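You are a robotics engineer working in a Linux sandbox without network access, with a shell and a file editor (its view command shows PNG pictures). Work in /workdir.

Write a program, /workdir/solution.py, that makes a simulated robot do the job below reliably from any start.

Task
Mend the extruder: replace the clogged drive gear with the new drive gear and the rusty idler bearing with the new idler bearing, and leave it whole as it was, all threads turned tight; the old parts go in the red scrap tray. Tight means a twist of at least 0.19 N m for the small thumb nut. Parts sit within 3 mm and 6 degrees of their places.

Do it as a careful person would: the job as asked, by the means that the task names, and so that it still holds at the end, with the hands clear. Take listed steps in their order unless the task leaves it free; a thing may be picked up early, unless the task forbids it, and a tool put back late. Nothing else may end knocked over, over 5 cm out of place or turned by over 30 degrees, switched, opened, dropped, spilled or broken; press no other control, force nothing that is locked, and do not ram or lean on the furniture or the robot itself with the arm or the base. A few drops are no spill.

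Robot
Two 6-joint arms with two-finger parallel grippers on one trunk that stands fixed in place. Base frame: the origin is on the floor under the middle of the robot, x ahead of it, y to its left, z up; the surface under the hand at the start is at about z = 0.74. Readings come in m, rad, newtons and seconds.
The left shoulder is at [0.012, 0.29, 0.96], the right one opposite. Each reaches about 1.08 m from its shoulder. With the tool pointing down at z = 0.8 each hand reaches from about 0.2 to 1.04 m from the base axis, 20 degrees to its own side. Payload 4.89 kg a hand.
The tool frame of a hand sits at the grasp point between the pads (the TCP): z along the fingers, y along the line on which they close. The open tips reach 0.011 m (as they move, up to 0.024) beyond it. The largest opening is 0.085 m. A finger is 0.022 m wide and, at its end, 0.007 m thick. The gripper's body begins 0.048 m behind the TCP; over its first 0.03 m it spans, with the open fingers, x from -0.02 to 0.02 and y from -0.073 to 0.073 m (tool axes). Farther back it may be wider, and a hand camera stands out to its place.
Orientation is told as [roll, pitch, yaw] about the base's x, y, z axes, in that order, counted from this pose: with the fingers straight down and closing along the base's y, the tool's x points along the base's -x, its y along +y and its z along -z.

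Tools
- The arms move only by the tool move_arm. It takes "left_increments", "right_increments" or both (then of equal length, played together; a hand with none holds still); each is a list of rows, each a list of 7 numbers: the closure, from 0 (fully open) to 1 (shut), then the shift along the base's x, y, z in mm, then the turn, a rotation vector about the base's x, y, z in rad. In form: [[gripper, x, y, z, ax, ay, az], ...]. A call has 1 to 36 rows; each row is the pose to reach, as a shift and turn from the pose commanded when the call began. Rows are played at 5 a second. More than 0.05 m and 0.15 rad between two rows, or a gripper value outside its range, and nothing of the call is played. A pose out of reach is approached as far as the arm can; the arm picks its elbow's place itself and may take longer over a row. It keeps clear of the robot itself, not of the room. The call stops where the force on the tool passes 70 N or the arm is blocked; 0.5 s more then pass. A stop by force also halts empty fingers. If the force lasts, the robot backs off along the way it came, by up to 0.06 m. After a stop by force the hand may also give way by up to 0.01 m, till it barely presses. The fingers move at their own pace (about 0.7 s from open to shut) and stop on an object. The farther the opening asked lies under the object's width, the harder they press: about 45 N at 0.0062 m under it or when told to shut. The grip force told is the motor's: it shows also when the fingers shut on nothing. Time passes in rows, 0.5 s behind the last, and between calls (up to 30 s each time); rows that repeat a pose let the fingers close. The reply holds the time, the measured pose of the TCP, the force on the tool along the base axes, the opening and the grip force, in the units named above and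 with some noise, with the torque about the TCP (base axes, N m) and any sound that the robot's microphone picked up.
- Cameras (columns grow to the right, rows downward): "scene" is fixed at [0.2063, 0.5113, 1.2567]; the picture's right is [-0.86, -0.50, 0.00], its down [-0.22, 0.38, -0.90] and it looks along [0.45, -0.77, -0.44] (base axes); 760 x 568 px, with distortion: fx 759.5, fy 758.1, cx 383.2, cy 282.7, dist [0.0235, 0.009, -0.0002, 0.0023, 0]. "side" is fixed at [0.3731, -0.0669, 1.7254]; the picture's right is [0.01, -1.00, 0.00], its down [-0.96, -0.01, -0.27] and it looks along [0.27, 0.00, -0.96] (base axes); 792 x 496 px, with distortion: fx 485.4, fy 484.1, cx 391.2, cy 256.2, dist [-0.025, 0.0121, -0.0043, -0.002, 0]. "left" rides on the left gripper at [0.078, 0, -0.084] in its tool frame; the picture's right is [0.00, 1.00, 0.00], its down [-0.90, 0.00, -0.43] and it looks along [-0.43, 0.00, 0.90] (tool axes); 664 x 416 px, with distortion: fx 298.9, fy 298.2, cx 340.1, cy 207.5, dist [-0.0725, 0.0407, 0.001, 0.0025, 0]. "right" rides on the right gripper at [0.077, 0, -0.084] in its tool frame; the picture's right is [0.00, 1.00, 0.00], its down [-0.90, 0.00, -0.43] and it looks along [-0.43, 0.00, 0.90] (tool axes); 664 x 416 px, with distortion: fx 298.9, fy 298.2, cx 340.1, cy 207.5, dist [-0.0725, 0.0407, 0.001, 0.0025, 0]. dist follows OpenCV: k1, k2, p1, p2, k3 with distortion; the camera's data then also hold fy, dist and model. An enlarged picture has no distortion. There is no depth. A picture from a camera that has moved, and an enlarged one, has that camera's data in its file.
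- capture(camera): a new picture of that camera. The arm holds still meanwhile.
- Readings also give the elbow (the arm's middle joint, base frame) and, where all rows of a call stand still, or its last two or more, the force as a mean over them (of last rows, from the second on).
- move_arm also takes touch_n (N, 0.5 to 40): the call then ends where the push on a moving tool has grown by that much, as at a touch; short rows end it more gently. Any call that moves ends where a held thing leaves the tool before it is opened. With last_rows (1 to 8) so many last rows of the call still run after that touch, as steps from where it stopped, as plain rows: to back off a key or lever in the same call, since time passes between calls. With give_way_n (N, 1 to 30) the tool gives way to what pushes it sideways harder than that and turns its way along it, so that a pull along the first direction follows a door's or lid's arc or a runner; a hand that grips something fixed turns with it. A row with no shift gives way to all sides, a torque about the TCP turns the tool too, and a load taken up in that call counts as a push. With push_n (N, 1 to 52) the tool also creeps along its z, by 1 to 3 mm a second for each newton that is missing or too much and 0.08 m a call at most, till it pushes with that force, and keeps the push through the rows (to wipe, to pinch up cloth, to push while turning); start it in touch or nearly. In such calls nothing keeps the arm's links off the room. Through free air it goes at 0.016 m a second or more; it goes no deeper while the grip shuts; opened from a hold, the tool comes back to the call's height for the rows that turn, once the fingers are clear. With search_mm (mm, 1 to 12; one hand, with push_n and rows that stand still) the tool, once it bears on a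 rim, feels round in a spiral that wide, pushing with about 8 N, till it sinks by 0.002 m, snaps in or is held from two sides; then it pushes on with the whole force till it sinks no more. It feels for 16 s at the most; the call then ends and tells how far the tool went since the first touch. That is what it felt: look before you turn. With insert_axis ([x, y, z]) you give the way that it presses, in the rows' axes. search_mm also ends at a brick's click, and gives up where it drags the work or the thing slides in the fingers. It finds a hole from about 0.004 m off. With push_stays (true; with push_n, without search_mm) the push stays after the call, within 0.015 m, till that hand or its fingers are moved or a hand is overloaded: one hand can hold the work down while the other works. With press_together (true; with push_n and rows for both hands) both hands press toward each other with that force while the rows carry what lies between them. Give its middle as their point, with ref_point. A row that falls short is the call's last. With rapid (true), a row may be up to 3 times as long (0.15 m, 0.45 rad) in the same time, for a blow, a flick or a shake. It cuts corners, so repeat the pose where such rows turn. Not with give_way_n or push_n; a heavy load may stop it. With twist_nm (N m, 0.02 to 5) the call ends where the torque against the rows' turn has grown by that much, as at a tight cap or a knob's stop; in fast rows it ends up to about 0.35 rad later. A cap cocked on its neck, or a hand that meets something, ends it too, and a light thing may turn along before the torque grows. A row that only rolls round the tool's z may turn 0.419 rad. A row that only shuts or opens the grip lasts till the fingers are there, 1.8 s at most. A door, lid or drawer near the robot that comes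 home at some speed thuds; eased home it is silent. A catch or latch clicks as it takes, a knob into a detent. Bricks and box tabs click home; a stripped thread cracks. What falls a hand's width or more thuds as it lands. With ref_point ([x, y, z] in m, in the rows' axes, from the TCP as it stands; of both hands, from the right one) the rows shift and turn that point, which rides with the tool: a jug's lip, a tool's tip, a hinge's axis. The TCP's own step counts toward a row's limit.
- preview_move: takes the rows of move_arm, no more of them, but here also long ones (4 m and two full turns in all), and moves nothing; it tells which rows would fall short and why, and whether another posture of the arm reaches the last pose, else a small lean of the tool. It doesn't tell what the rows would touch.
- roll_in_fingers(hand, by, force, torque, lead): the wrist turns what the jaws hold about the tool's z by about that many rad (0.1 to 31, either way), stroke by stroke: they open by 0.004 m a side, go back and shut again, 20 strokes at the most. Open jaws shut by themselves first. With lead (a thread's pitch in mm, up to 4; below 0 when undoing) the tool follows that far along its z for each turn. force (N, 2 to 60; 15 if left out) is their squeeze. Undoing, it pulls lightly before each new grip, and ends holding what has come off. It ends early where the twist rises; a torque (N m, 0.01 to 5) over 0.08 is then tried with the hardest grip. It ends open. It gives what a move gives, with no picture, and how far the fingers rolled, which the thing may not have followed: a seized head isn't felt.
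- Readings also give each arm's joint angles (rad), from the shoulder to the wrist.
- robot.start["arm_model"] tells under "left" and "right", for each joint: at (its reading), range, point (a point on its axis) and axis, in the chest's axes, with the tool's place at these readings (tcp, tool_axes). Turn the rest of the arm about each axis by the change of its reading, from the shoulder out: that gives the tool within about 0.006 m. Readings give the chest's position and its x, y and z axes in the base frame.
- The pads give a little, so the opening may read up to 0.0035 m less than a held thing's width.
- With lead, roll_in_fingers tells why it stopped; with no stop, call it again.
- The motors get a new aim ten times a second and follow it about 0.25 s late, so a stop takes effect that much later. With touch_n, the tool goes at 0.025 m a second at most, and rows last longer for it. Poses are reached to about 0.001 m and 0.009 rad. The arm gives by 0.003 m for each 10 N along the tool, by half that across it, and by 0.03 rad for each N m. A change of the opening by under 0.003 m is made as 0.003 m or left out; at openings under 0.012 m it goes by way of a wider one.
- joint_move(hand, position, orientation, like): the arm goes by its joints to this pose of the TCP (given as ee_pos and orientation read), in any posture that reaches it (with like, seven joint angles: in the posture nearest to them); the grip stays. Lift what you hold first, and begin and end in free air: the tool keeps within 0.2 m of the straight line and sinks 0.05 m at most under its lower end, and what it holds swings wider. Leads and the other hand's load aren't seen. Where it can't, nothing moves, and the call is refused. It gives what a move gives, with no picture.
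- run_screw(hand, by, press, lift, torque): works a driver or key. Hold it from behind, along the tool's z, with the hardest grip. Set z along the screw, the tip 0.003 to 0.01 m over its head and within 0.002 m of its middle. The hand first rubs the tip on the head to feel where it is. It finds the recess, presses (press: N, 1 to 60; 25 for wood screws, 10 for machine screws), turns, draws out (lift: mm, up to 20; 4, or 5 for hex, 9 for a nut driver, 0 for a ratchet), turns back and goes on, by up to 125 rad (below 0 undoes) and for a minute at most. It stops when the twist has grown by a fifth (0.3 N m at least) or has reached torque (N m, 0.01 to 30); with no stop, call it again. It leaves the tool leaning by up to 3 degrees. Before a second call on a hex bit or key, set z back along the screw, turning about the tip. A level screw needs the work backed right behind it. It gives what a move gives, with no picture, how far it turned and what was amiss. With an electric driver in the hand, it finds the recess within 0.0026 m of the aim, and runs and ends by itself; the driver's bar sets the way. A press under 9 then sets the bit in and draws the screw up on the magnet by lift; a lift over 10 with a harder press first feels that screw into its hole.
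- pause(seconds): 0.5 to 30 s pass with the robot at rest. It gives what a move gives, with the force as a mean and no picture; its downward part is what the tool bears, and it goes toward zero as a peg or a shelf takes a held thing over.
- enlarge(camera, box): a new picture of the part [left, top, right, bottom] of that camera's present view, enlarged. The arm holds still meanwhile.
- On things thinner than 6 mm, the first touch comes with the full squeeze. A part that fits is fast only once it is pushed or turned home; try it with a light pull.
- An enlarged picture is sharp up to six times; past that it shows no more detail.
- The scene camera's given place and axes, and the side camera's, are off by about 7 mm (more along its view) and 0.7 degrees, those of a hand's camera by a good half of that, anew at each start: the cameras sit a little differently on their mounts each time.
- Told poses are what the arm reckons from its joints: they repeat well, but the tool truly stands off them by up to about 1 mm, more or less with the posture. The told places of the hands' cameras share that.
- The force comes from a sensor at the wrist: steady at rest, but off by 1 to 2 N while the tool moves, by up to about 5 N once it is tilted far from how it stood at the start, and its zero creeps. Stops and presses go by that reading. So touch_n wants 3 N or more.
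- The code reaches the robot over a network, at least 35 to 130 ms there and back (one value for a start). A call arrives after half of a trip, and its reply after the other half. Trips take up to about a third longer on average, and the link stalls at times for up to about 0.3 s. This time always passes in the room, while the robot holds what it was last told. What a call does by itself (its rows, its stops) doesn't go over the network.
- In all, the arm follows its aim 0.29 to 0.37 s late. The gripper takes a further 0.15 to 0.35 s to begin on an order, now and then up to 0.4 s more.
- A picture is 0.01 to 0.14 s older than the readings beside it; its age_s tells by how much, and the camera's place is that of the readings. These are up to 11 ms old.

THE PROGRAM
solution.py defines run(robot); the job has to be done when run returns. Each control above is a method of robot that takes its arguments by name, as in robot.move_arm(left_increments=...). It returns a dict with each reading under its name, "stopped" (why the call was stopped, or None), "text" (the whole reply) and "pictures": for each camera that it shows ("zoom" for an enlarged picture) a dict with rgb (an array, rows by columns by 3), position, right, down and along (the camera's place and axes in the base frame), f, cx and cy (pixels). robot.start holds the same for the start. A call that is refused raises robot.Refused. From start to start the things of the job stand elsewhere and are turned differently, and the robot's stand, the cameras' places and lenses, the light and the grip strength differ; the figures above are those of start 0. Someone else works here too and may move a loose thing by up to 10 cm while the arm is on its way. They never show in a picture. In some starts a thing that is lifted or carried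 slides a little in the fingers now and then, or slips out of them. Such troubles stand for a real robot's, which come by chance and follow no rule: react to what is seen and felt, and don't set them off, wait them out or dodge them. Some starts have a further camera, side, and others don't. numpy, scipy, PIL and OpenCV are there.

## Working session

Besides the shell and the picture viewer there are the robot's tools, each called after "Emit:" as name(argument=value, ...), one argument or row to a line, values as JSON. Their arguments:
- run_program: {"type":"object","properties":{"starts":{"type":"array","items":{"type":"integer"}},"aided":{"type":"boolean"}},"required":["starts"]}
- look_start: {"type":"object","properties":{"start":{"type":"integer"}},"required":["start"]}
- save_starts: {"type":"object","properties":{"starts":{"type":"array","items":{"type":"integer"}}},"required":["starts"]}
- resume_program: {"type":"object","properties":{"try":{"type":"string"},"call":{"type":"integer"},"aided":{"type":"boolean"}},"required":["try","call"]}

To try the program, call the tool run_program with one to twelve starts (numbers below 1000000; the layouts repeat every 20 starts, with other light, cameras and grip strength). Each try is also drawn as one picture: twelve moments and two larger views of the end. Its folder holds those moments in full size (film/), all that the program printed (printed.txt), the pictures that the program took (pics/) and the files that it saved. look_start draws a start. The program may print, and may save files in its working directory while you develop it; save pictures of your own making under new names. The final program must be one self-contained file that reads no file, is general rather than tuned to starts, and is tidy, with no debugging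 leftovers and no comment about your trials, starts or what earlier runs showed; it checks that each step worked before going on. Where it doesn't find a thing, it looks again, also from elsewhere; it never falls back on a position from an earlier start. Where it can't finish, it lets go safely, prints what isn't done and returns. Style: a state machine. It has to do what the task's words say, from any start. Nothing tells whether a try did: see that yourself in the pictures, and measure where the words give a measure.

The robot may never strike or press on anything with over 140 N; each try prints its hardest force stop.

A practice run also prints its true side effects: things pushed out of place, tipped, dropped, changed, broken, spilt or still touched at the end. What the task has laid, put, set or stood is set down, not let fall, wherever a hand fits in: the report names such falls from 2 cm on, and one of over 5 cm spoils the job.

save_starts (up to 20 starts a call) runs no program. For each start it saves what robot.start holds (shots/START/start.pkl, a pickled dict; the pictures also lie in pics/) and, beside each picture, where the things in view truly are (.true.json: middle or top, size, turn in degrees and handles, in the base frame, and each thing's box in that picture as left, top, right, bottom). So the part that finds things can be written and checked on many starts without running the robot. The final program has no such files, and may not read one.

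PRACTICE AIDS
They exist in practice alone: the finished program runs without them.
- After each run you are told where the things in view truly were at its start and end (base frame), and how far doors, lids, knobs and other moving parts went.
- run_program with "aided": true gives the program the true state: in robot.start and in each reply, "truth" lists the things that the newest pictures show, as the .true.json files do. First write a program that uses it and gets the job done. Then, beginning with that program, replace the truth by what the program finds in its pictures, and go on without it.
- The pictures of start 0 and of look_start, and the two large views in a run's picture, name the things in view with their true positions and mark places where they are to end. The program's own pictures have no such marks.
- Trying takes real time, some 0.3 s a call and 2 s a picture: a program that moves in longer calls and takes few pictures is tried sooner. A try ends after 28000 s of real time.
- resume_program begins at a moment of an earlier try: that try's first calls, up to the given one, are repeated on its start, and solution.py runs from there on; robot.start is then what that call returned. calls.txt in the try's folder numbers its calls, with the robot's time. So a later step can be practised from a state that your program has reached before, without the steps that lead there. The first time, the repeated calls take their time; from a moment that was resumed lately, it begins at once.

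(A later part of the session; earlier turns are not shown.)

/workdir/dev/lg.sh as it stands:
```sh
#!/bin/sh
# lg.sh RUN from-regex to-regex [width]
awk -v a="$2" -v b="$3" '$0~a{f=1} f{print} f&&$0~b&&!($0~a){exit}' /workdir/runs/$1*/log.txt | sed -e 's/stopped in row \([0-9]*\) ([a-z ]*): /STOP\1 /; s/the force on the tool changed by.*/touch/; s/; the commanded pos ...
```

View /workdir/dev/a.png

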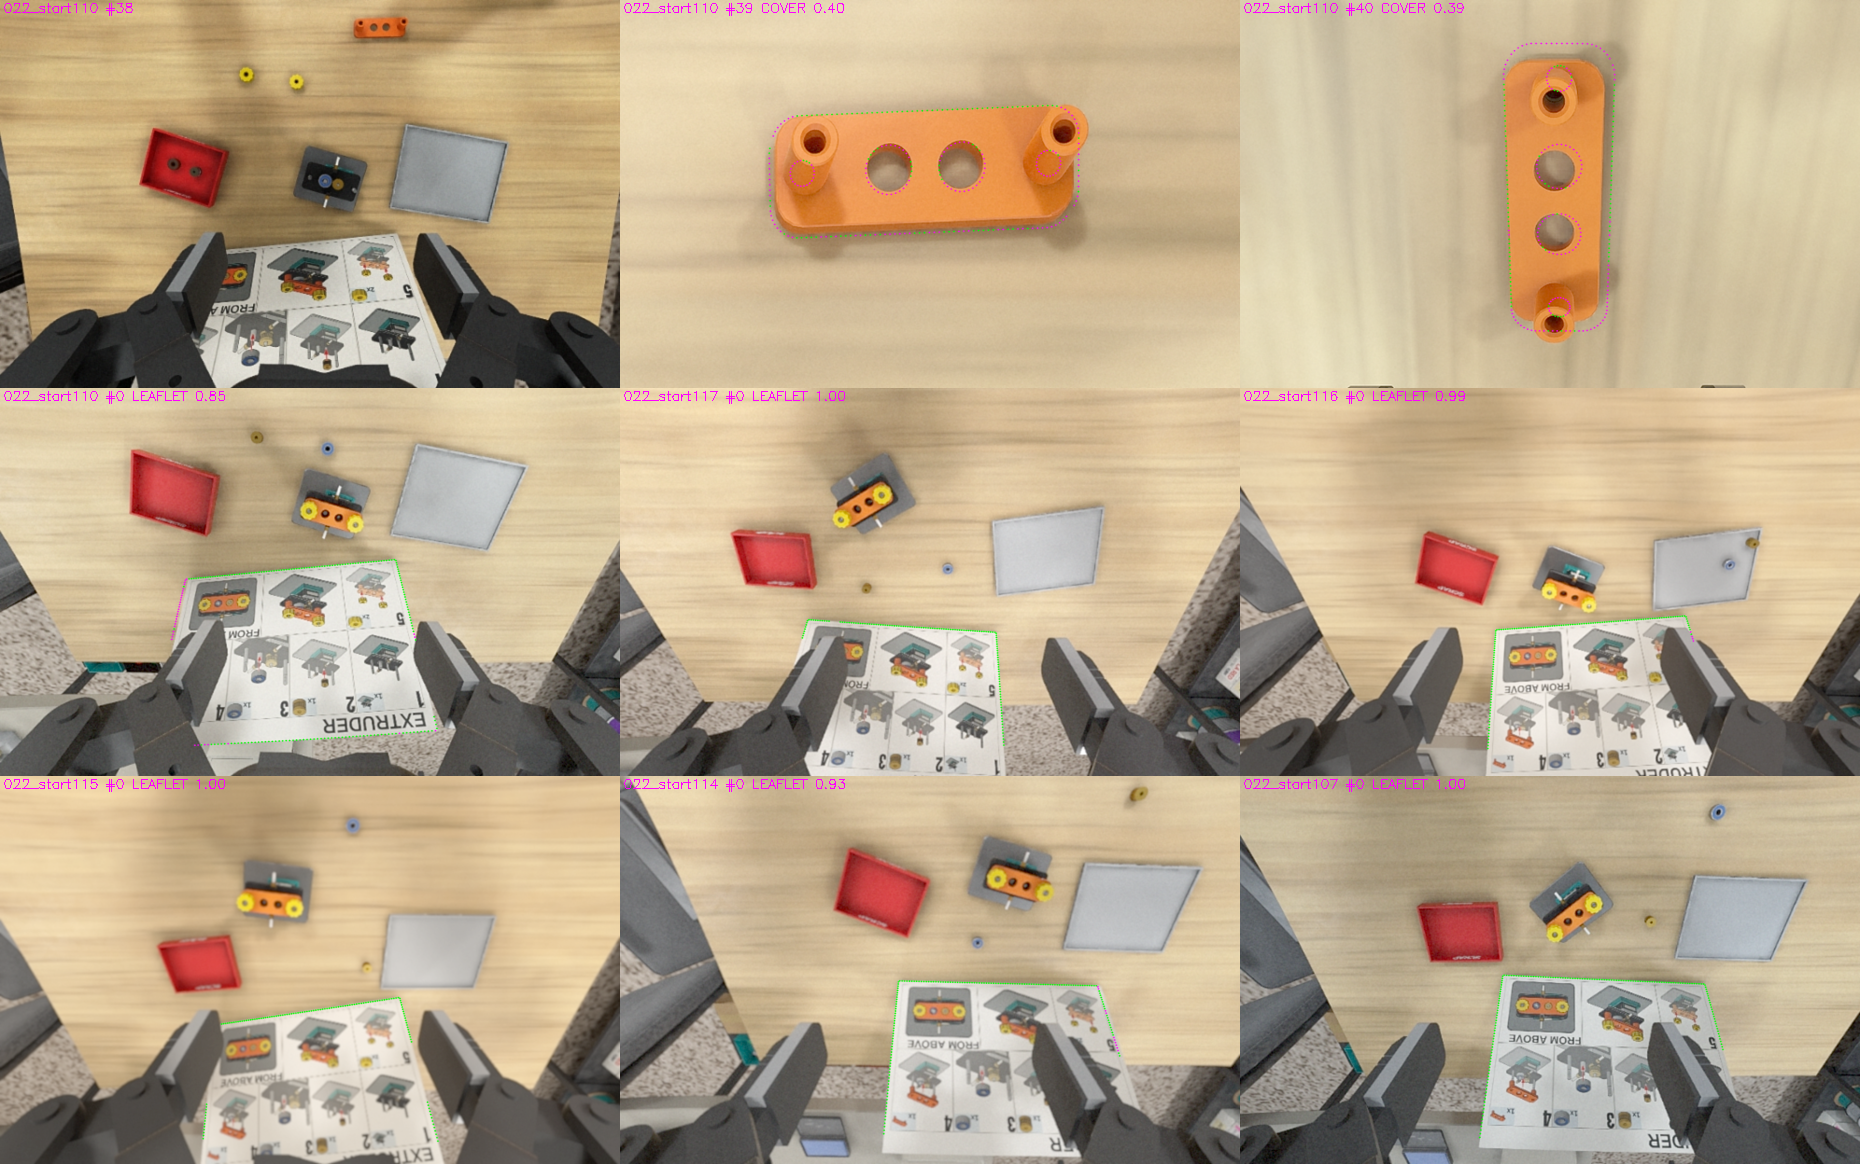

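```bash
cd /workdir && for s in 101 111 116 117; do echo == $s; grep -B7 -m1 "trouble.*slipped" runs/022_start$s/log.txt | grep -v "fit best" | sed -e 's/stopped in row \([0-9]*\) ([a-z ]*): /STOP\1 /; s/; the commanded pose.*now the measured one//; s/, /,/g' | cut -c1-230; done; echo; dev/lg.sh 022_start114 "done: scrap the rusty" "550.2 trouble" 210 | grep -v "pick\|set_fingers" 
```

```text
== 101
[210] 463.9 l move<pick<fetch 5  p [636.8,249.4,796.4] e [-0.5,0.1,0.6] o [0.002,-0.002,-0.004] F [-0.2,-0.2,-0.8] Tz -0.02 w 30.0 0.1  
[211] pic #32 enlarge [279,190,389,259]
[212] 466.4 l feel<close_on<pick 8 {'touch_n': 4.0} p [636.4,249.0,773.3] e [-0.7,-0.1,0.2] o [0.002,-0.002,-0.004] F [-0.2,-0.4,-0.7] Tz -0.02 w 30.0 0.0  
[213] 467.7 l set_fingers<close_on<pick 1  p [636.4,248.9,773.4] e [-0.7,-0.2,0.3] o [0.002,-0.002,-0.004] F [0.1,-0.2,-0.4] Tz -0.02 w 17.9 43.0  
[214] 469.1 l move<travel<hover 15  p [636.2,245.9,894.9] e [104.2,347.4,0.4] o [0.002,-0.004,-0.004] F [-0.5,-0.4,-0.6] Tz -0.02 w 0.0 35.1 STOP5 the held thing left the tool 
## 469.1 trouble at 'fit the new gear': the new gear slipped out of the left hand
== 111
[181] 394.6 r move<pick<fetch 5  p [730.7,-65.2,792.2] e [-0.4,-0.2,0.2] o [-0.001,0.0,-0.002] F [0.4,-0.2,-0.0] Tz 0.0 w 29.5 0.1  
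[182] pic #28 enlarge [281,192,392,261]
[183] 397.1 r feel<close_on<pick 8 {'touch_n': 4.0} p [731.1,-65.3,768.8] e [0.1,-0.3,0.0] o [-0.001,0.0,-0.002] F [0.4,-0.2,0.6] Tz 0.0 w 29.5 0.1  
[184] 398.3 r set_fingers<close_on<pick 1  p [731.1,-65.3,768.9] e [0.1,-0.3,0.1] o [-0.001,0.0,-0.002] F [0.2,-0.4,0.7] Tz 0.0 w 18.0 39.2  
[185] 399.8 r move<travel<hover 17  p [729.5,-63.9,894.3] e [127.5,-153.4,0.2] o [0.0,-0.005,0.014] F [0.4,-0.4,-0.3] Tz -0.02 w 0.0 31.4 STOP5 the held thing left the tool 
## 399.8 trouble at 'fit the new gear': the new gear slipped out of the right hand
== 116
[199] 454.2 l move<pick<fetch 5  p [673.3,324.3,796.9] e [0.4,0.2,0.0] o [0.0,-0.007,0.0] F [0.4,-0.3,-0.0] Tz 0.01 w 30.0 0.0  
[200] pic #28 enlarge [293,191,404,261]
[201] 456.7 l feel<close_on<pick 8 {'touch_n': 4.0} p [673.6,324.3,774.2] e [0.7,0.0,0.3] o [0.0,-0.005,0.0] F [0.4,-0.1,0.2] Tz 0.01 w 30.0 0.0  
[202] 458.3 l set_fingers<close_on<pick 1  p [673.6,324.3,774.1] e [0.7,0.0,0.2] o [0.0,-0.007,0.0] F [0.4,0.1,0.2] Tz 0.02 w 17.9 39.1  
[203] 459.6 l move<travel<hover 15  p [672.7,324.2,894.6] e [-77.1,336.0,-0.4] o [0.002,-0.002,0.0] F [0.1,0.6,-0.3] Tz 0.01 w 0.0 31.3 STOP4 the held thing left the tool 
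## 459.6 trouble at 'fit the new gear': the new gear slipped out of the left hand
== 117
[86] 222.3 r take_nut_off 13  p [566.0,-126.4,852.8] e [0.4,0.2,-0.4] o [-0.002,-0.002,2.95] F [0.4,0.5,-0.6] Tz 0.01 w 24.9 48.8  
[87] 223.6 r draw_off<take_nut_off 3  p [566.0,-126.4,852.7] e [0.4,0.2,-0.5] o [-0.002,-0.002,2.95] F [0.3,0.4,-0.3] Tz -0.01 w 24.9 49.1  
[88] 224.9 r draw_off<take_nut_off 3  p [565.9,-126.3,853.6] e [0.3,0.3,-0.8] o [-0.002,-0.002,2.95] F [-0.2,0.2,-0.3] Tz 0.02 w 24.9 48.9  
[89] 226.2 r draw_off<take_nut_off 3  p [565.8,-126.3,855.8] e [0.2,0.3,-0.6] o [-0.002,-0.002,2.95] F [0.1,-0.2,-0.7] Tz -0.03 w 24.9 48.6  
[90] 227.5 r draw_off<take_nut_off 3  p [565.8,-126.6,857.4] e [0.2,0.0,-1.0] o [-0.002,-0.002,2.95] F [-0.0,-0.3,-0.6] Tz 0.0 w 24.9 48.2  
[91] 228.9 r feel<draw_off<take_nut_off 4 {'touch_n': 4.0} p [565.8,-126.4,867.0] e [0.2,0.2,-0.2] o [-0.002,-0.002,2.95] F [0.0,0.1,-0.7] Tz -0.01 w 24.9 47.9  
[92] 233.4 r move<travel<hover 26  p [458.6,-148.2,894.9] e [33.6,6.8,-0.4] o [-0.001,-0.005,0.702] F [0.0,0.1,-0.3] Tz 0.02 w 0.0 39.1 STOP19 the held thing left the tool heard: thud
## 233.4 trouble at 'take the second thumb nut off': the second thumb nut slipped out of the right hand

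## 450.2 done: scrap the rusty bearing
[198] 453.6 r move<travel<rest 13  p [479.7,-460.0,1069.6] e [-0.3,0.0,-0.4] o [0.002,-0.002,0.0] F [-0.2,-0.4,-1.4] Tz 0.01 w 30.8 0.0  
[199] 456.0 l move<travel<hover 8  p [448.5,261.0,894.7] e [-0.6,0.1,-0.2] o [0.002,0.0,0.0] F [0.5,-0.8,-0.4] Tz -0.02 w 38.1 0.1  
[200] pic #27 enlarge [291,137,402,206]
[202] pic #28 enlarge [295,202,406,271]
[205] 466.0 l move<travel<hover 16  p [579.9,90.3,894.7] e [-0.2,0.3,-0.2] o [-0.002,0.0,1.31] F [0.2,-0.3,-0.2] Tz -0.01 w 17.9 50.3  
[206] pic #29 enlarge [294,228,412,302]
    fit measure_grip<put_on<fit_part GEAR q 0.99 [0.49,-0.39,-28.95] rpy [-0.3,0.2,-0.0]
[207] pic #30 enlarge [179,64,518,277]
    fit best<locate<measure_body BODY q 0.87 [576.3,79.84,739.9] rpy [0.0,0.0,-97.2]
    fit best<locate<measure_body BODY q 0.34 [576.66,79.69,739.9] rpy [0.0,0.0,-99.2]
[208] 468.1 l move<put_on<fit_part 4  p [577.1,89.9,844.3] e [-0.2,-0.3,-0.6] o [0.005,-0.005,1.32] F [0.3,-0.4,-0.5] Tz -0.01 w 17.9 50.1  
[209] 471.1 l feel<put_on<fit_part 11  p [577.5,90.7,829.6] e [0.2,0.5,0.2] o [0.005,-0.005,1.311] F [0.1,-0.3,-0.1] Tz -0.01 w 17.9 49.8  
[211] 474.0 l move<press_home<fit_part 1  p [577.2,90.7,853.0] e [-0.1,0.5,0.1] o [0.005,-0.005,1.311] F [0.4,-0.1,-0.4] Tz -0.03 w 23.5 0.0  
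[212] 475.3 l move<press_home<fit_part 3  p [578.2,93.8,852.9] e [0.1,0.1,-0.0] o [-0.002,0.0,1.445] F [0.2,-0.4,-0.3] Tz -0.03 w 12.9 0.1  
[213] 478.6 l feel<press_home<fit_part 13  p [578.2,94.0,832.5] e [0.1,0.3,4.6] o [0.0,0.0,1.445] F [0.0,-0.5,1.2] Tz -0.01 w 12.9 0.0 STOP13 touch
[214] 482.1 l push<press_home<fit_part 14 {'push_n': 12,'insert_axis': [0,0,-1]} p [578.3,94.0,832.3] e [0.1,0.0,-0.2] o [-0.002,0.0,1.445] F [-2.4,1.1,11.6] Tz -0.02 w 12.9 1.1  
[215] 483.7 l push<press_home<fit_part 4 {'touch_n': 40} p [578.3,94.0,832.5] e [0.1,0.0,-3.6] o [0.0,0.0,1.445] F [-0.6,-0.0,3.3] Tz -0.01 w 12.9 0.8  
[216] 485.0 l push<press_home<fit_part 3 {'touch_n': 40} p [578.2,94.0,832.6] e [0.0,0.0,-1.0] o [-0.002,0.0,1.445] F [0.0,-0.3,0.7] Tz -0.01 w 12.9 0.2  
[217] 487.0 l move<travel<hover 6  p [578.3,93.7,894.8] e [0.2,-0.0,-0.1] o [-0.002,0.0,1.445] F [0.1,-0.2,-0.3] Tz -0.04 w 39.5 0.1  
## 487.0 done: fit the new gear
[218] 490.0 l move<travel<hover 11  p [695.9,34.1,894.2] e [-0.2,-0.5,-0.7] o [0.004,0.002,0.26] F [0.1,-0.3,0.1] Tz -0.02 w 42.8 0.0  
[219] pic #31 enlarge [291,136,402,205]
[221] pic #32 enlarge [295,202,406,272]
[224] 500.0 l move<travel<hover 15  p [575.1,68.8,894.6] e [0.2,-0.1,-0.3] o [0.002,0.002,1.441] F [0.1,-0.1,-0.4] Tz -0.03 w 22.1 49.6  
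[225] pic #33 enlarge [292,227,413,303]
    fit measure_grip<put_on<fit_part BEARING q 0.9 [-0.26,-0.33,-25.91] rpy [0.0,0.6,-14.9]
[226] pic #34 enlarge [182,97,515,305]
    fit best<locate<measure_body BODY q 0.82 [576.62,79.87,739.9] rpy [0.0,0.0,-97.2]
    fit best<locate<measure_body BODY q 0.82 [576.63,79.86,739.9] rpy [0.0,0.0,-97.2]
[227] 502.1 l move<put_on<fit_part 4  p [574.6,69.4,841.7] e [-0.2,0.4,-0.1] o [-0.005,-0.01,1.447] F [0.4,-0.2,-0.4] Tz -0.01 w 22.1 49.5  
[228] 503.9 l feel<put_on<fit_part 8  p [574.9,69.3,835.6] e [0.1,0.3,5.8] o [-0.007,-0.009,1.447] F [0.0,0.0,0.2] Tz -0.01 w 22.1 49.5 STOP7 touch
[230] 506.3 l move<press_home<fit_part 1  p [574.7,69.5,849.1] e [-0.2,0.2,0.2] o [-0.007,-0.009,1.447] F [0.6,-0.4,-0.1] Tz -0.03 w 27.7 0.1  
[231] 507.7 l move<press_home<fit_part 3  p [574.6,65.4,849.5] e [-0.3,-0.6,0.6] o [0.0,-0.004,1.447] F [0.1,-0.0,-0.2] Tz -0.03 w 12.9 0.0  
[232] 509.4 l feel<press_home<fit_part 12  p [575.0,65.2,843.3] e [0.1,-0.8,17.4] o [0.0,-0.004,1.447] F [0.2,-0.5,0.4] Tz -0.02 w 12.9 0.1 STOP6 touch
[233] 513.7 l push<press_home<fit_part 14 {'push_n': 36,'insert_axis': [0,0,-1]} p [576.3,65.0,830.2] e [1.3,-0.2,-13.1] o [0.003,-0.005,1.447] F [-4.3,1.1,28.8] Tz -0.06 w 12.9 1.8  
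[234] 515.7 l push<press_home<fit_part 6 {'touch_n': 40} p [575.6,65.1,830.0] e [0.6,-0.1,-9.7] o [0.0,-0.002,1.447] F [1.8,-0.8,15.2] Tz -0.04 w 12.3 0.4  
[235] 517.3 l push<press_home<fit_part 4 {'touch_n': 40} p [575.6,65.2,830.1] e [0.6,0.0,-4.9] o [0.003,-0.002,1.449] F [1.5,-1.6,4.4] Tz -0.02 w 12.3 0.0  
[236] 518.6 l push<press_home<fit_part 3 {'touch_n': 40} p [574.9,65.5,830.3] e [-0.1,0.3,-1.2] o [0.005,-0.002,1.449] F [0.6,-1.1,2.4] Tz -0.02 w 12.3 0.2  
[237] 520.6 l move<travel<hover 6  p [574.2,66.8,894.3] e [-0.7,0.8,-0.6] o [0.005,-0.002,1.449] F [0.0,-0.4,-0.2] Tz -0.02 w 40.3 0.0  
## 520.6 done: fit the new bearing
[238] 523.6 l move<travel<rest 11  p [479.7,460.6,1068.9] e [-0.3,0.6,-1.1] o [-0.002,0.007,-0.004] F [0.3,-0.3,-0.1] Tz -0.04 w 40.3 0.1  
[239] 526.8 r move<travel<hover 12  p [394.3,-124.4,893.9] e [-0.5,0.4,-0.4] o [0.002,-0.002,1.314] F [0.2,0.6,-1.1] Tz 0.0 w 52.9 0.0  
[240] pic #35 enlarge [204,84,465,247]
[242] pic #36 enlarge [172,124,494,327]
[245] 537.1 r move<travel<hover 13  p [576.7,80.1,894.2] e [0.1,0.2,-0.1] o [-0.007,0.002,1.441] F [1.0,0.1,-1.5] Tz 0.0 w 31.9 49.7  
[246] pic #37 enlarge [146,134,515,365]
    fit measure_grip<put_on<put_cover_on COVER q 0.75 [1.31,-0.61,-39.36] rpy [0.7,-0.2,-0.1]
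[247] pic #38 enlarge [164,74,510,291]
    fit best<locate<measure_body BODY q 0.72 [576.78,79.19,739.3] rpy [0.0,0.0,-97.0]
    fit best<locate<measure_body BODY q 0.72 [576.76,79.15,739.3] rpy [0.0,0.0,-97.0]
[248] 539.1 r move<put_on<put_cover_on 3  p [575.9,77.9,877.7] e [0.3,-0.3,0.0] o [-0.014,0.007,1.45] F [0.7,0.0,-0.6] Tz 0.02 w 31.9 49.5  
[249] 541.2 r feel<put_on<put_cover_on 33  p [575.7,78.6,870.7] e [0.1,0.4,42.0] o [-0.014,0.007,1.45] F [0.2,0.1,-0.9] Tz 0.0 w 31.9 50.1 STOP8 touch
[250] 543.4 r push<put_cover_on 6 {'push_n': 12,'insert_axis': [0,0,-1]} p [575.7,78.7,840.0] e [0.0,0.1,-30.7] o [-0.014,0.007,1.45] F [0.5,0.5,-0.5] Tz 0.01 w 31.9 49.8  
## 543.4 trouble at 'put the cover on': the cover does not go down onto the deck
[251] 544.9 r move<recover 4  p [575.6,78.5,894.2] e [-0.1,-0.2,-0.1] o [-0.014,0.007,1.45] F [-0.2,-0.5,-0.6] Tz -0.01 w 31.9 49.5  
[252] 546.3 r move<travel<hover 3  p [576.4,78.9,894.0] e [-0.4,-0.3,-0.3] o [0.0,-0.003,1.45] F [-0.0,-0.0,-1.2] Tz 0.0 w 31.9 50.2  
[253] pic #39 enlarge [145,138,512,368]
    fit measure_grip<put_on<put_cover_on COVER q 0.76 [1.25,-0.53,-39.34] rpy [0.8,-0.2,-0.1]
[254] pic #40 enlarge [162,74,509,291]
    fit best<locate<measure_body BODY q 0.48 [576.49,79.45,739.3] rpy [0.0,0.0,-96.1]
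    fit best<locate<measure_body BODY q 0.48 [576.59,79.29,739.3] rpy [0.0,0.0,-96.3]
[255] 550.2 r move<travel<find 13  p [570.2,-40.4,1159.8] e [0.2,-0.4,-0.2] o [0.003,-0.051,0.009] F [0.0,-0.3,-1.1] Tz 0.01 w 31.9 49.4  
[256] pic #41 capture None
[257] pic #42 enlarge [337,57,492,155]
    fit best<locate<spot BODY q 0.7 [576.71,79.18,739.91] rpy [0.0,0.0,83.1]
    fit best<locate<spot BODY q 0.7 [576.69,79.15,739.93] rpy [0.0,0.0,83.1]
## 550.2 trouble at 'put the cover on': the extruder was not where it had been
```

```bash
cd /workdir; ls; ls dev runs | head -100; wc -l src/*.py; cat build.sh
```

```text
build.sh
dev
pics
runs
shots
solution.py
src
start0
dev:
a.png
base.py
bundle.py
c1.py
cal.pkl
debug.py
ds.py
e1.py
e2.py
e3.py
e4.py
e5.py
e6.py
e7.py
e8.py
f1.py
f2.py
f3.py
kin.py
lg.sh
m20.pkl
m_left.png
m_right.png
m_scene.png
m_side.png
mont.py
ortho.py
sol_v1.py
t1.py
t10.py
t11.py
t2.py
t3.py
t4.py
t5.py
t6.py
t7.py
t8.py
t9.py
v1.py
v2.py

runs:
002_start20
003_start20
004_start20
005_start20
006_start20
007_start20
008_start20
009_start20
010_start20
011_start20
012_start20
013_start20
014_start20
017_start101
017_start102
017_start103
017_start104
018_start105
018_start106
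018_start107
018_start108
018_start109
018_start110
018_start111
018_start112
018_start113
018_start114
018_start115
018_start116
019_start101
019_start102
019_start103
019_start104
019_start105
019_start106
020_start101
021_start101
022_start101
022_start107
022_start108
022_start109
022_start110
022_start111
022_start112
022_start113
022_start114
022_start115
022_start116
022_start117
   82 src/p0_head.py
  182 src/p1_shapes.py
  244 src/p2_vision.py
  164 src/p3_arm.py
  697 src/p4_job.py
 1369 total
#!/bin/sh
cd /workdir
cat src/p0_head.py src/p1_shapes.py src/p2_vision.py src/p3_arm.py src/p4_job.py > solution.py
[ "$1" = final ] || cat dev/debug.py >> solution.py
python3 -c "import ast;ast.parse(open('solution.py').read())" && wc -l solution.py
```

```bash
cd /workdir; cat src/p0_head.py src/p1_shapes.py
```

```text
"""Mend the extruder: swap its drive gear and its idler bearing for the new ones.

Everything is found with the hand cameras, by fitting outline models to the
edges in their pictures.  A state machine (class Job) takes the extruder apart,
swaps the parts and puts it together again, and checks each step as it goes.
Lengths are in metres, angles in radians, forces in newtons.
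"""
from collections import namedtuple
from copy import copy
from itertools import product

import cv2
import numpy as np
from scipy.spatial.transform import Rotation

MM = 0.001
UP = np.array([0.0, 0.0, 1.0])
TABLE = 0.74


# --------------------------------------------------------------------------
# Poses
# --------------------------------------------------------------------------

def turn(vector):
    return Rotation.from_rotvec(vector).as_matrix()


def turn_vector(matrix):
    return Rotation.from_matrix(matrix).as_rotvec()


def wrap(angle, period=2 * np.pi):
    return (angle + period / 2) % period - period / 2


def heading(angle):
    return np.array([np.cos(angle), np.sin(angle), 0.0])


def norm(vector):
    return np.linalg.norm(vector, axis=-1)


def apart(a, b):
    """Distance between two points as seen from above."""
    return norm(np.asarray(a)[..., :2] - np.asarray(b)[..., :2])


class Pose:
    """A frame: its origin `at` and its `axes` (columns)."""

    def __init__(self, at, axes=np.eye(3)):
        self.at = np.array(at, float)
        self.axes = axes

    @staticmethod
    def level(at, yaw, pitch=0.0):
        return Pose(at, turn(yaw * UP) @ turn([0.0, pitch, 0.0]))

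    @property
    def yaw(self):
        return np.arctan2(-self.axes[0, 1], self.axes[1, 1])

    @property
    def tilt(self):
        return np.arccos(np.clip(self.axes[2, 2], -1.0, 1.0))

    def __call__(self, points):
        return np.asarray(points, float) @ self.axes.T + self.at

    def __mul__(self, other):
        return Pose(self(other.at), self.axes @ other.axes)

    def inverse(self):
        return Pose(-self.axes.T @ self.at, self.axes.T)

    def nudged(self, step):
        """Shifted by step[:3] and turned about its origin by step[3:]."""
        return Pose(self.at + step[:3], turn(step[3:]) @ self.axes)


# --------------------------------------------------------------------------
# Shapes.  Each thing is a set of upright prisms, in a frame at its foot.
# --------------------------------------------------------------------------

LOBE = 2 * np.pi / 10


class Prism(namedtuple("Prism", "x y half_x half_y corner low high")):
    """An upright prism on a rectangle with rounded corners."""

    def side_distance(self, points):
        dx = np.abs(points[..., 0] - self.x) - self.half_x + self.corner
        dy = np.abs(points[..., 1] - self.y) - self.half_y + self.corner
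        outside = np.hypot(np.maximum(dx, 0), np.maximum(dy, 0))
        return outside + np.minimum(np.maximum(dx, dy), 0) - self.corner

    def distance(self, points):
        side = self.side_distance(points)
        rise = np.maximum(self.low - points[..., 2], points[..., 2] - self.high)
        outside = np.hypot(np.maximum(side, 0), np.maximum(rise, 0))
        return outside + np.minimum(np.maximum(side, rise), 0)

    def hides(self, points, eye, margin):
        """Which points it hides, or nearly hides, from an eye above it."""
        hidden = np.zeros(len(points), bool)
        rise = np.maximum(eye[2] - points[:, 2], MM)
        start = np.maximum(self.low, points[:, 2] + 3 * MM)
        for share in np.linspace(0, 1, 6):
            z = start + share * (self.high - start)
            ray = points + (eye - points) * ((z - points[:, 2]) / rise)[:, None]
            hidden |= self.side_distance(ray) < margin
        return hidden & (start < self.high)

    def outline(self, step):
        """Points round it, about `step` apart, and their outward normals."""
        points, normals = [], []
        core = np.array([self.half_x, self.half_y]) - self.corner
        corners = core * np.array([[1, 1], [-1, 1], [-1, -1], [1, -1], [1, 1]])
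        arc = int(np.ceil(np.pi / 2 * self.corner / step))
        if not core.any():
            arc = max(arc, 6)
        for i in range(4):
            for angle in (i + (np.arange(arc) + 0.5) / max(arc, 1)) * np.pi / 2:
                normals.append(heading(angle))
                points.append(corners[i] + self.corner * normals[-1][:2])
            count = int(round(norm(corners[i + 1] - corners[i]) / step))
            for share in (np.arange(count) + 0.5) / max(count, 1):
                normals.append(heading((i + 1) * np.pi / 2))
                points.append(corners[i] + share * (corners[i + 1] - corners[i])
                              + self.corner * normals[-1][:2])
        return np.array(points) + [self.x, self.y], np.array(normals)

    def shell(self, step):
        """Points round it at its bottom, middle and top."""
        rim = self.outline(step)[0] if self.corner else np.array(list(product(
            self.x + self.half_x * np.linspace(-1, 1, 2 + int(self.half_x / step)),
            self.y + self.half_y * np.linspace(-1, 1, 2 + int(self.half_y / step)))))
        return np.vstack([np.c_[rim, np.full(len(rim), z)] for z in np.linspace(self.low, self.high, 3)])

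    def moved(self, shift):
        return self._replace(x=self.x + shift[0], y=self.y + shift[1],
                             low=self.low + shift[2], high=self.high + shift[2])


class Knob(Prism):
    """A round prism with ten lobes, as the thumb nuts have."""

    def outline(self, step):
        def rim(angles):
            from_tip = np.degrees(np.abs(wrap(angles, LOBE)))
            depth = np.interp(from_tip, [4.5, 9, 13.5, 18], [0, 0.58, 1.08, 1.18]) * MM
            return (self.corner - depth)[:, None] * np.c_[np.cos(angles), np.sin(angles)]

        angles = np.arange(80) * LOBE / 8
        normals = np.cross(np.c_[rim(angles + 0.03) - rim(angles - 0.03), 0 * angles], UP)
        return rim(angles) + [self.x, self.y], normals / norm(normals)[:, None]


def block(x, y, half_x, half_y, corner, low, high):
    """A prism, from measures in millimetres."""
    return Prism(*(MM * np.array([x, y, half_x, half_y, corner, low, high], float)))


def rod(x, radius, low, high):
    return block(x, 0, radius, radius, radius, low, high)


def ring(x, radius, height):
    return rod(x, radius, height, height)


class Shape:
    """`edges` are the prisms whose outlines show; `solids` take up room."""

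    def __init__(self, edges, solids, step=1.5 * MM):
        self.edges, self.solids, self.step = edges, solids, step
        outlines = [prism.outline(step) for prism in edges]
        counts = [len(points) for points, _ in outlines]
        self.owner = np.repeat(np.arange(len(edges)), counts)
        self.points = np.vstack([points for points, _ in outlines])
        self.normals = np.vstack([normals for _, normals in outlines])
        self.lows = np.repeat([prism.low for prism in edges], counts)
        self.highs = np.repeat([prism.high for prism in edges], counts)

    def silhouette(self, eye):
        """The outline points that an eye sees, their tangents and their numbers."""
        facing = np.sum(self.normals[:, :2] * (eye[:2] - self.points), axis=1) > 0
        points = np.c_[self.points, np.where(facing, self.lows, self.highs)]
        seen = np.ones(len(points), bool)
        for solid in self.solids:
            own = np.array([edge[:4] == solid[:4] for edge in self.edges])[self.owner]
            seen &= own | ~solid.hides(points, eye, 0.8 * MM)
        return points[seen], np.cross(UP, self.normals[seen]), np.flatnonzero(seen)

    def distance(self, points):
        return np.min([solid.distance(points) for solid in self.solids], axis=0)


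def both(make):
    return [make(-1), make(1)]


STUD_X, PEG_X = 37, 11
DECK_TOP, PEG_TOP, COVER_TOP, STUD_TOP = 54 * MM, 72 * MM, 80 * MM, 95 * MM
TRAY_FLOOR = 4 * MM

# The extruder's x runs from the drive gear's end to the idler bearing's end.
DECK = block(0, 0, 46.6, 23.9, 6.3, 47.2, 52.7)
BODY_EDGES = ([block(0, 0, 60, 50, 8.5, 6.9, 6.9), DECK]
              + both(lambda end: ring(end * STUD_X, 2, 95.3)))
PEG_EDGES = [ring(-PEG_X, 1.6, 72.3), ring(PEG_X, 2.9, 71.8)]
BODY_SOLIDS = ([block(0, 0, 60, 50, 8.5, 0, 8), block(0, 0, 36, 25, 2, 8, 48), DECK,
                rod(-PEG_X, 2.5, 54, 71.5), rod(PEG_X, 4, 54, 71)]
               + both(lambda end: rod(end * STUD_X, 3, 54, 94.5))
               + both(lambda side: block(0, side * 30, 4, 14, 0, 54, 65)))

COVER_PLATE = block(0, 0, 46.1, 16.1, 8.6, 21, 25.8)
COVER = Shape([COVER_PLATE] + both(lambda end: ring(end * PEG_X, 6.9, 26))
              + both(lambda end: ring(end * STUD_X, 3.6, 26)),
              [COVER_PLATE] + both(lambda end: rod(end * STUD_X, 6.5, 0, 21)))
NUT_RIM = Knob(*rod(0, 12.75, 0.5, 11.7))
NUT = Shape([NUT_RIM, ring(0, 4.84, 12.3), ring(0, 3.2, 12.3)], [NUT_RIM], MM)
GEAR = Shape([rod(0, 9, 0, 14), ring(0, 9, 14), ring(0, 2.6, 14)], [rod(0, 9, 0, 14)], MM)
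BEARING = Shape([rod(0, 11, 0.8, 8.9), ring(0, 9.55, 10.1), ring(0, 5.5, 10.1), ring(0, 4, 9.4)],
                [rod(0, 11, 0, 10)], MM)


def tray(half_x, half_y, wall, height):
    walls = (both(lambda side: block(side * (half_x - wall / 2), 0, wall / 2, half_y, 0, 0, height))
             + both(lambda side: block(0, side * (half_y - wall / 2), half_x, wall / 2, 0, 0, height)))
    return Shape([block(0, 0, half_x, half_y, 0, 0, height)], walls, 5 * MM)


SCRAP_TRAY = tray(69.3, 54.3, 5.5, 24)
SPARES_TRAY = tray(100, 80, 5, 9)

# The leaflet leans back: its x runs up the sheet from the middle of its foot.
LEAFLET_SLOPE = np.radians(60)
LEAFLET = Shape([block(153, 0, 148, 210, 0, 0, 0)], [block(153, 0, 153, 210, 0, -150, 0)], 5 * MM)


def finger_length(opening):
    """How far the finger tips reach beyond the grasp point."""
    return np.interp(opening, [0.02, 0.03, 0.04, 0.06, 0.085],
                     [0.024, 0.0234, 0.0224, 0.0189, 0.0108])


def finger_solids(opening):
    """The fingers in the hand frame: z runs up them, y is the way they close."""
    gap, tip = opening / 2 / MM, -finger_length(opening) / MM
    return ([block(0, 0, 20, max(60, gap + 33), 0, tip + 60, 78)]
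            + both(lambda side: block(0, side * (gap + 3.7), 11, 3.7, 0, tip, tip + 38))
            + both(lambda side: block(0, side * (gap + 10), 10, 4.5, 0, tip + 11, tip + 38))
            + both(lambda side: block(0, side * (gap + 17), 15, 15, 0, tip + 32, tip + 60)))


def hand_points(opening):
    """Points all over the gripper, its camera and the wrist."""
    rest = [rod(0, 42, 78, 170), rod(0, 55, 170, 290), block(-85, 0, 25, 25, 0, 70, 125)]
    return np.vstack([prism.shell(8 * MM) for prism in finger_solids(opening) + rest])
```

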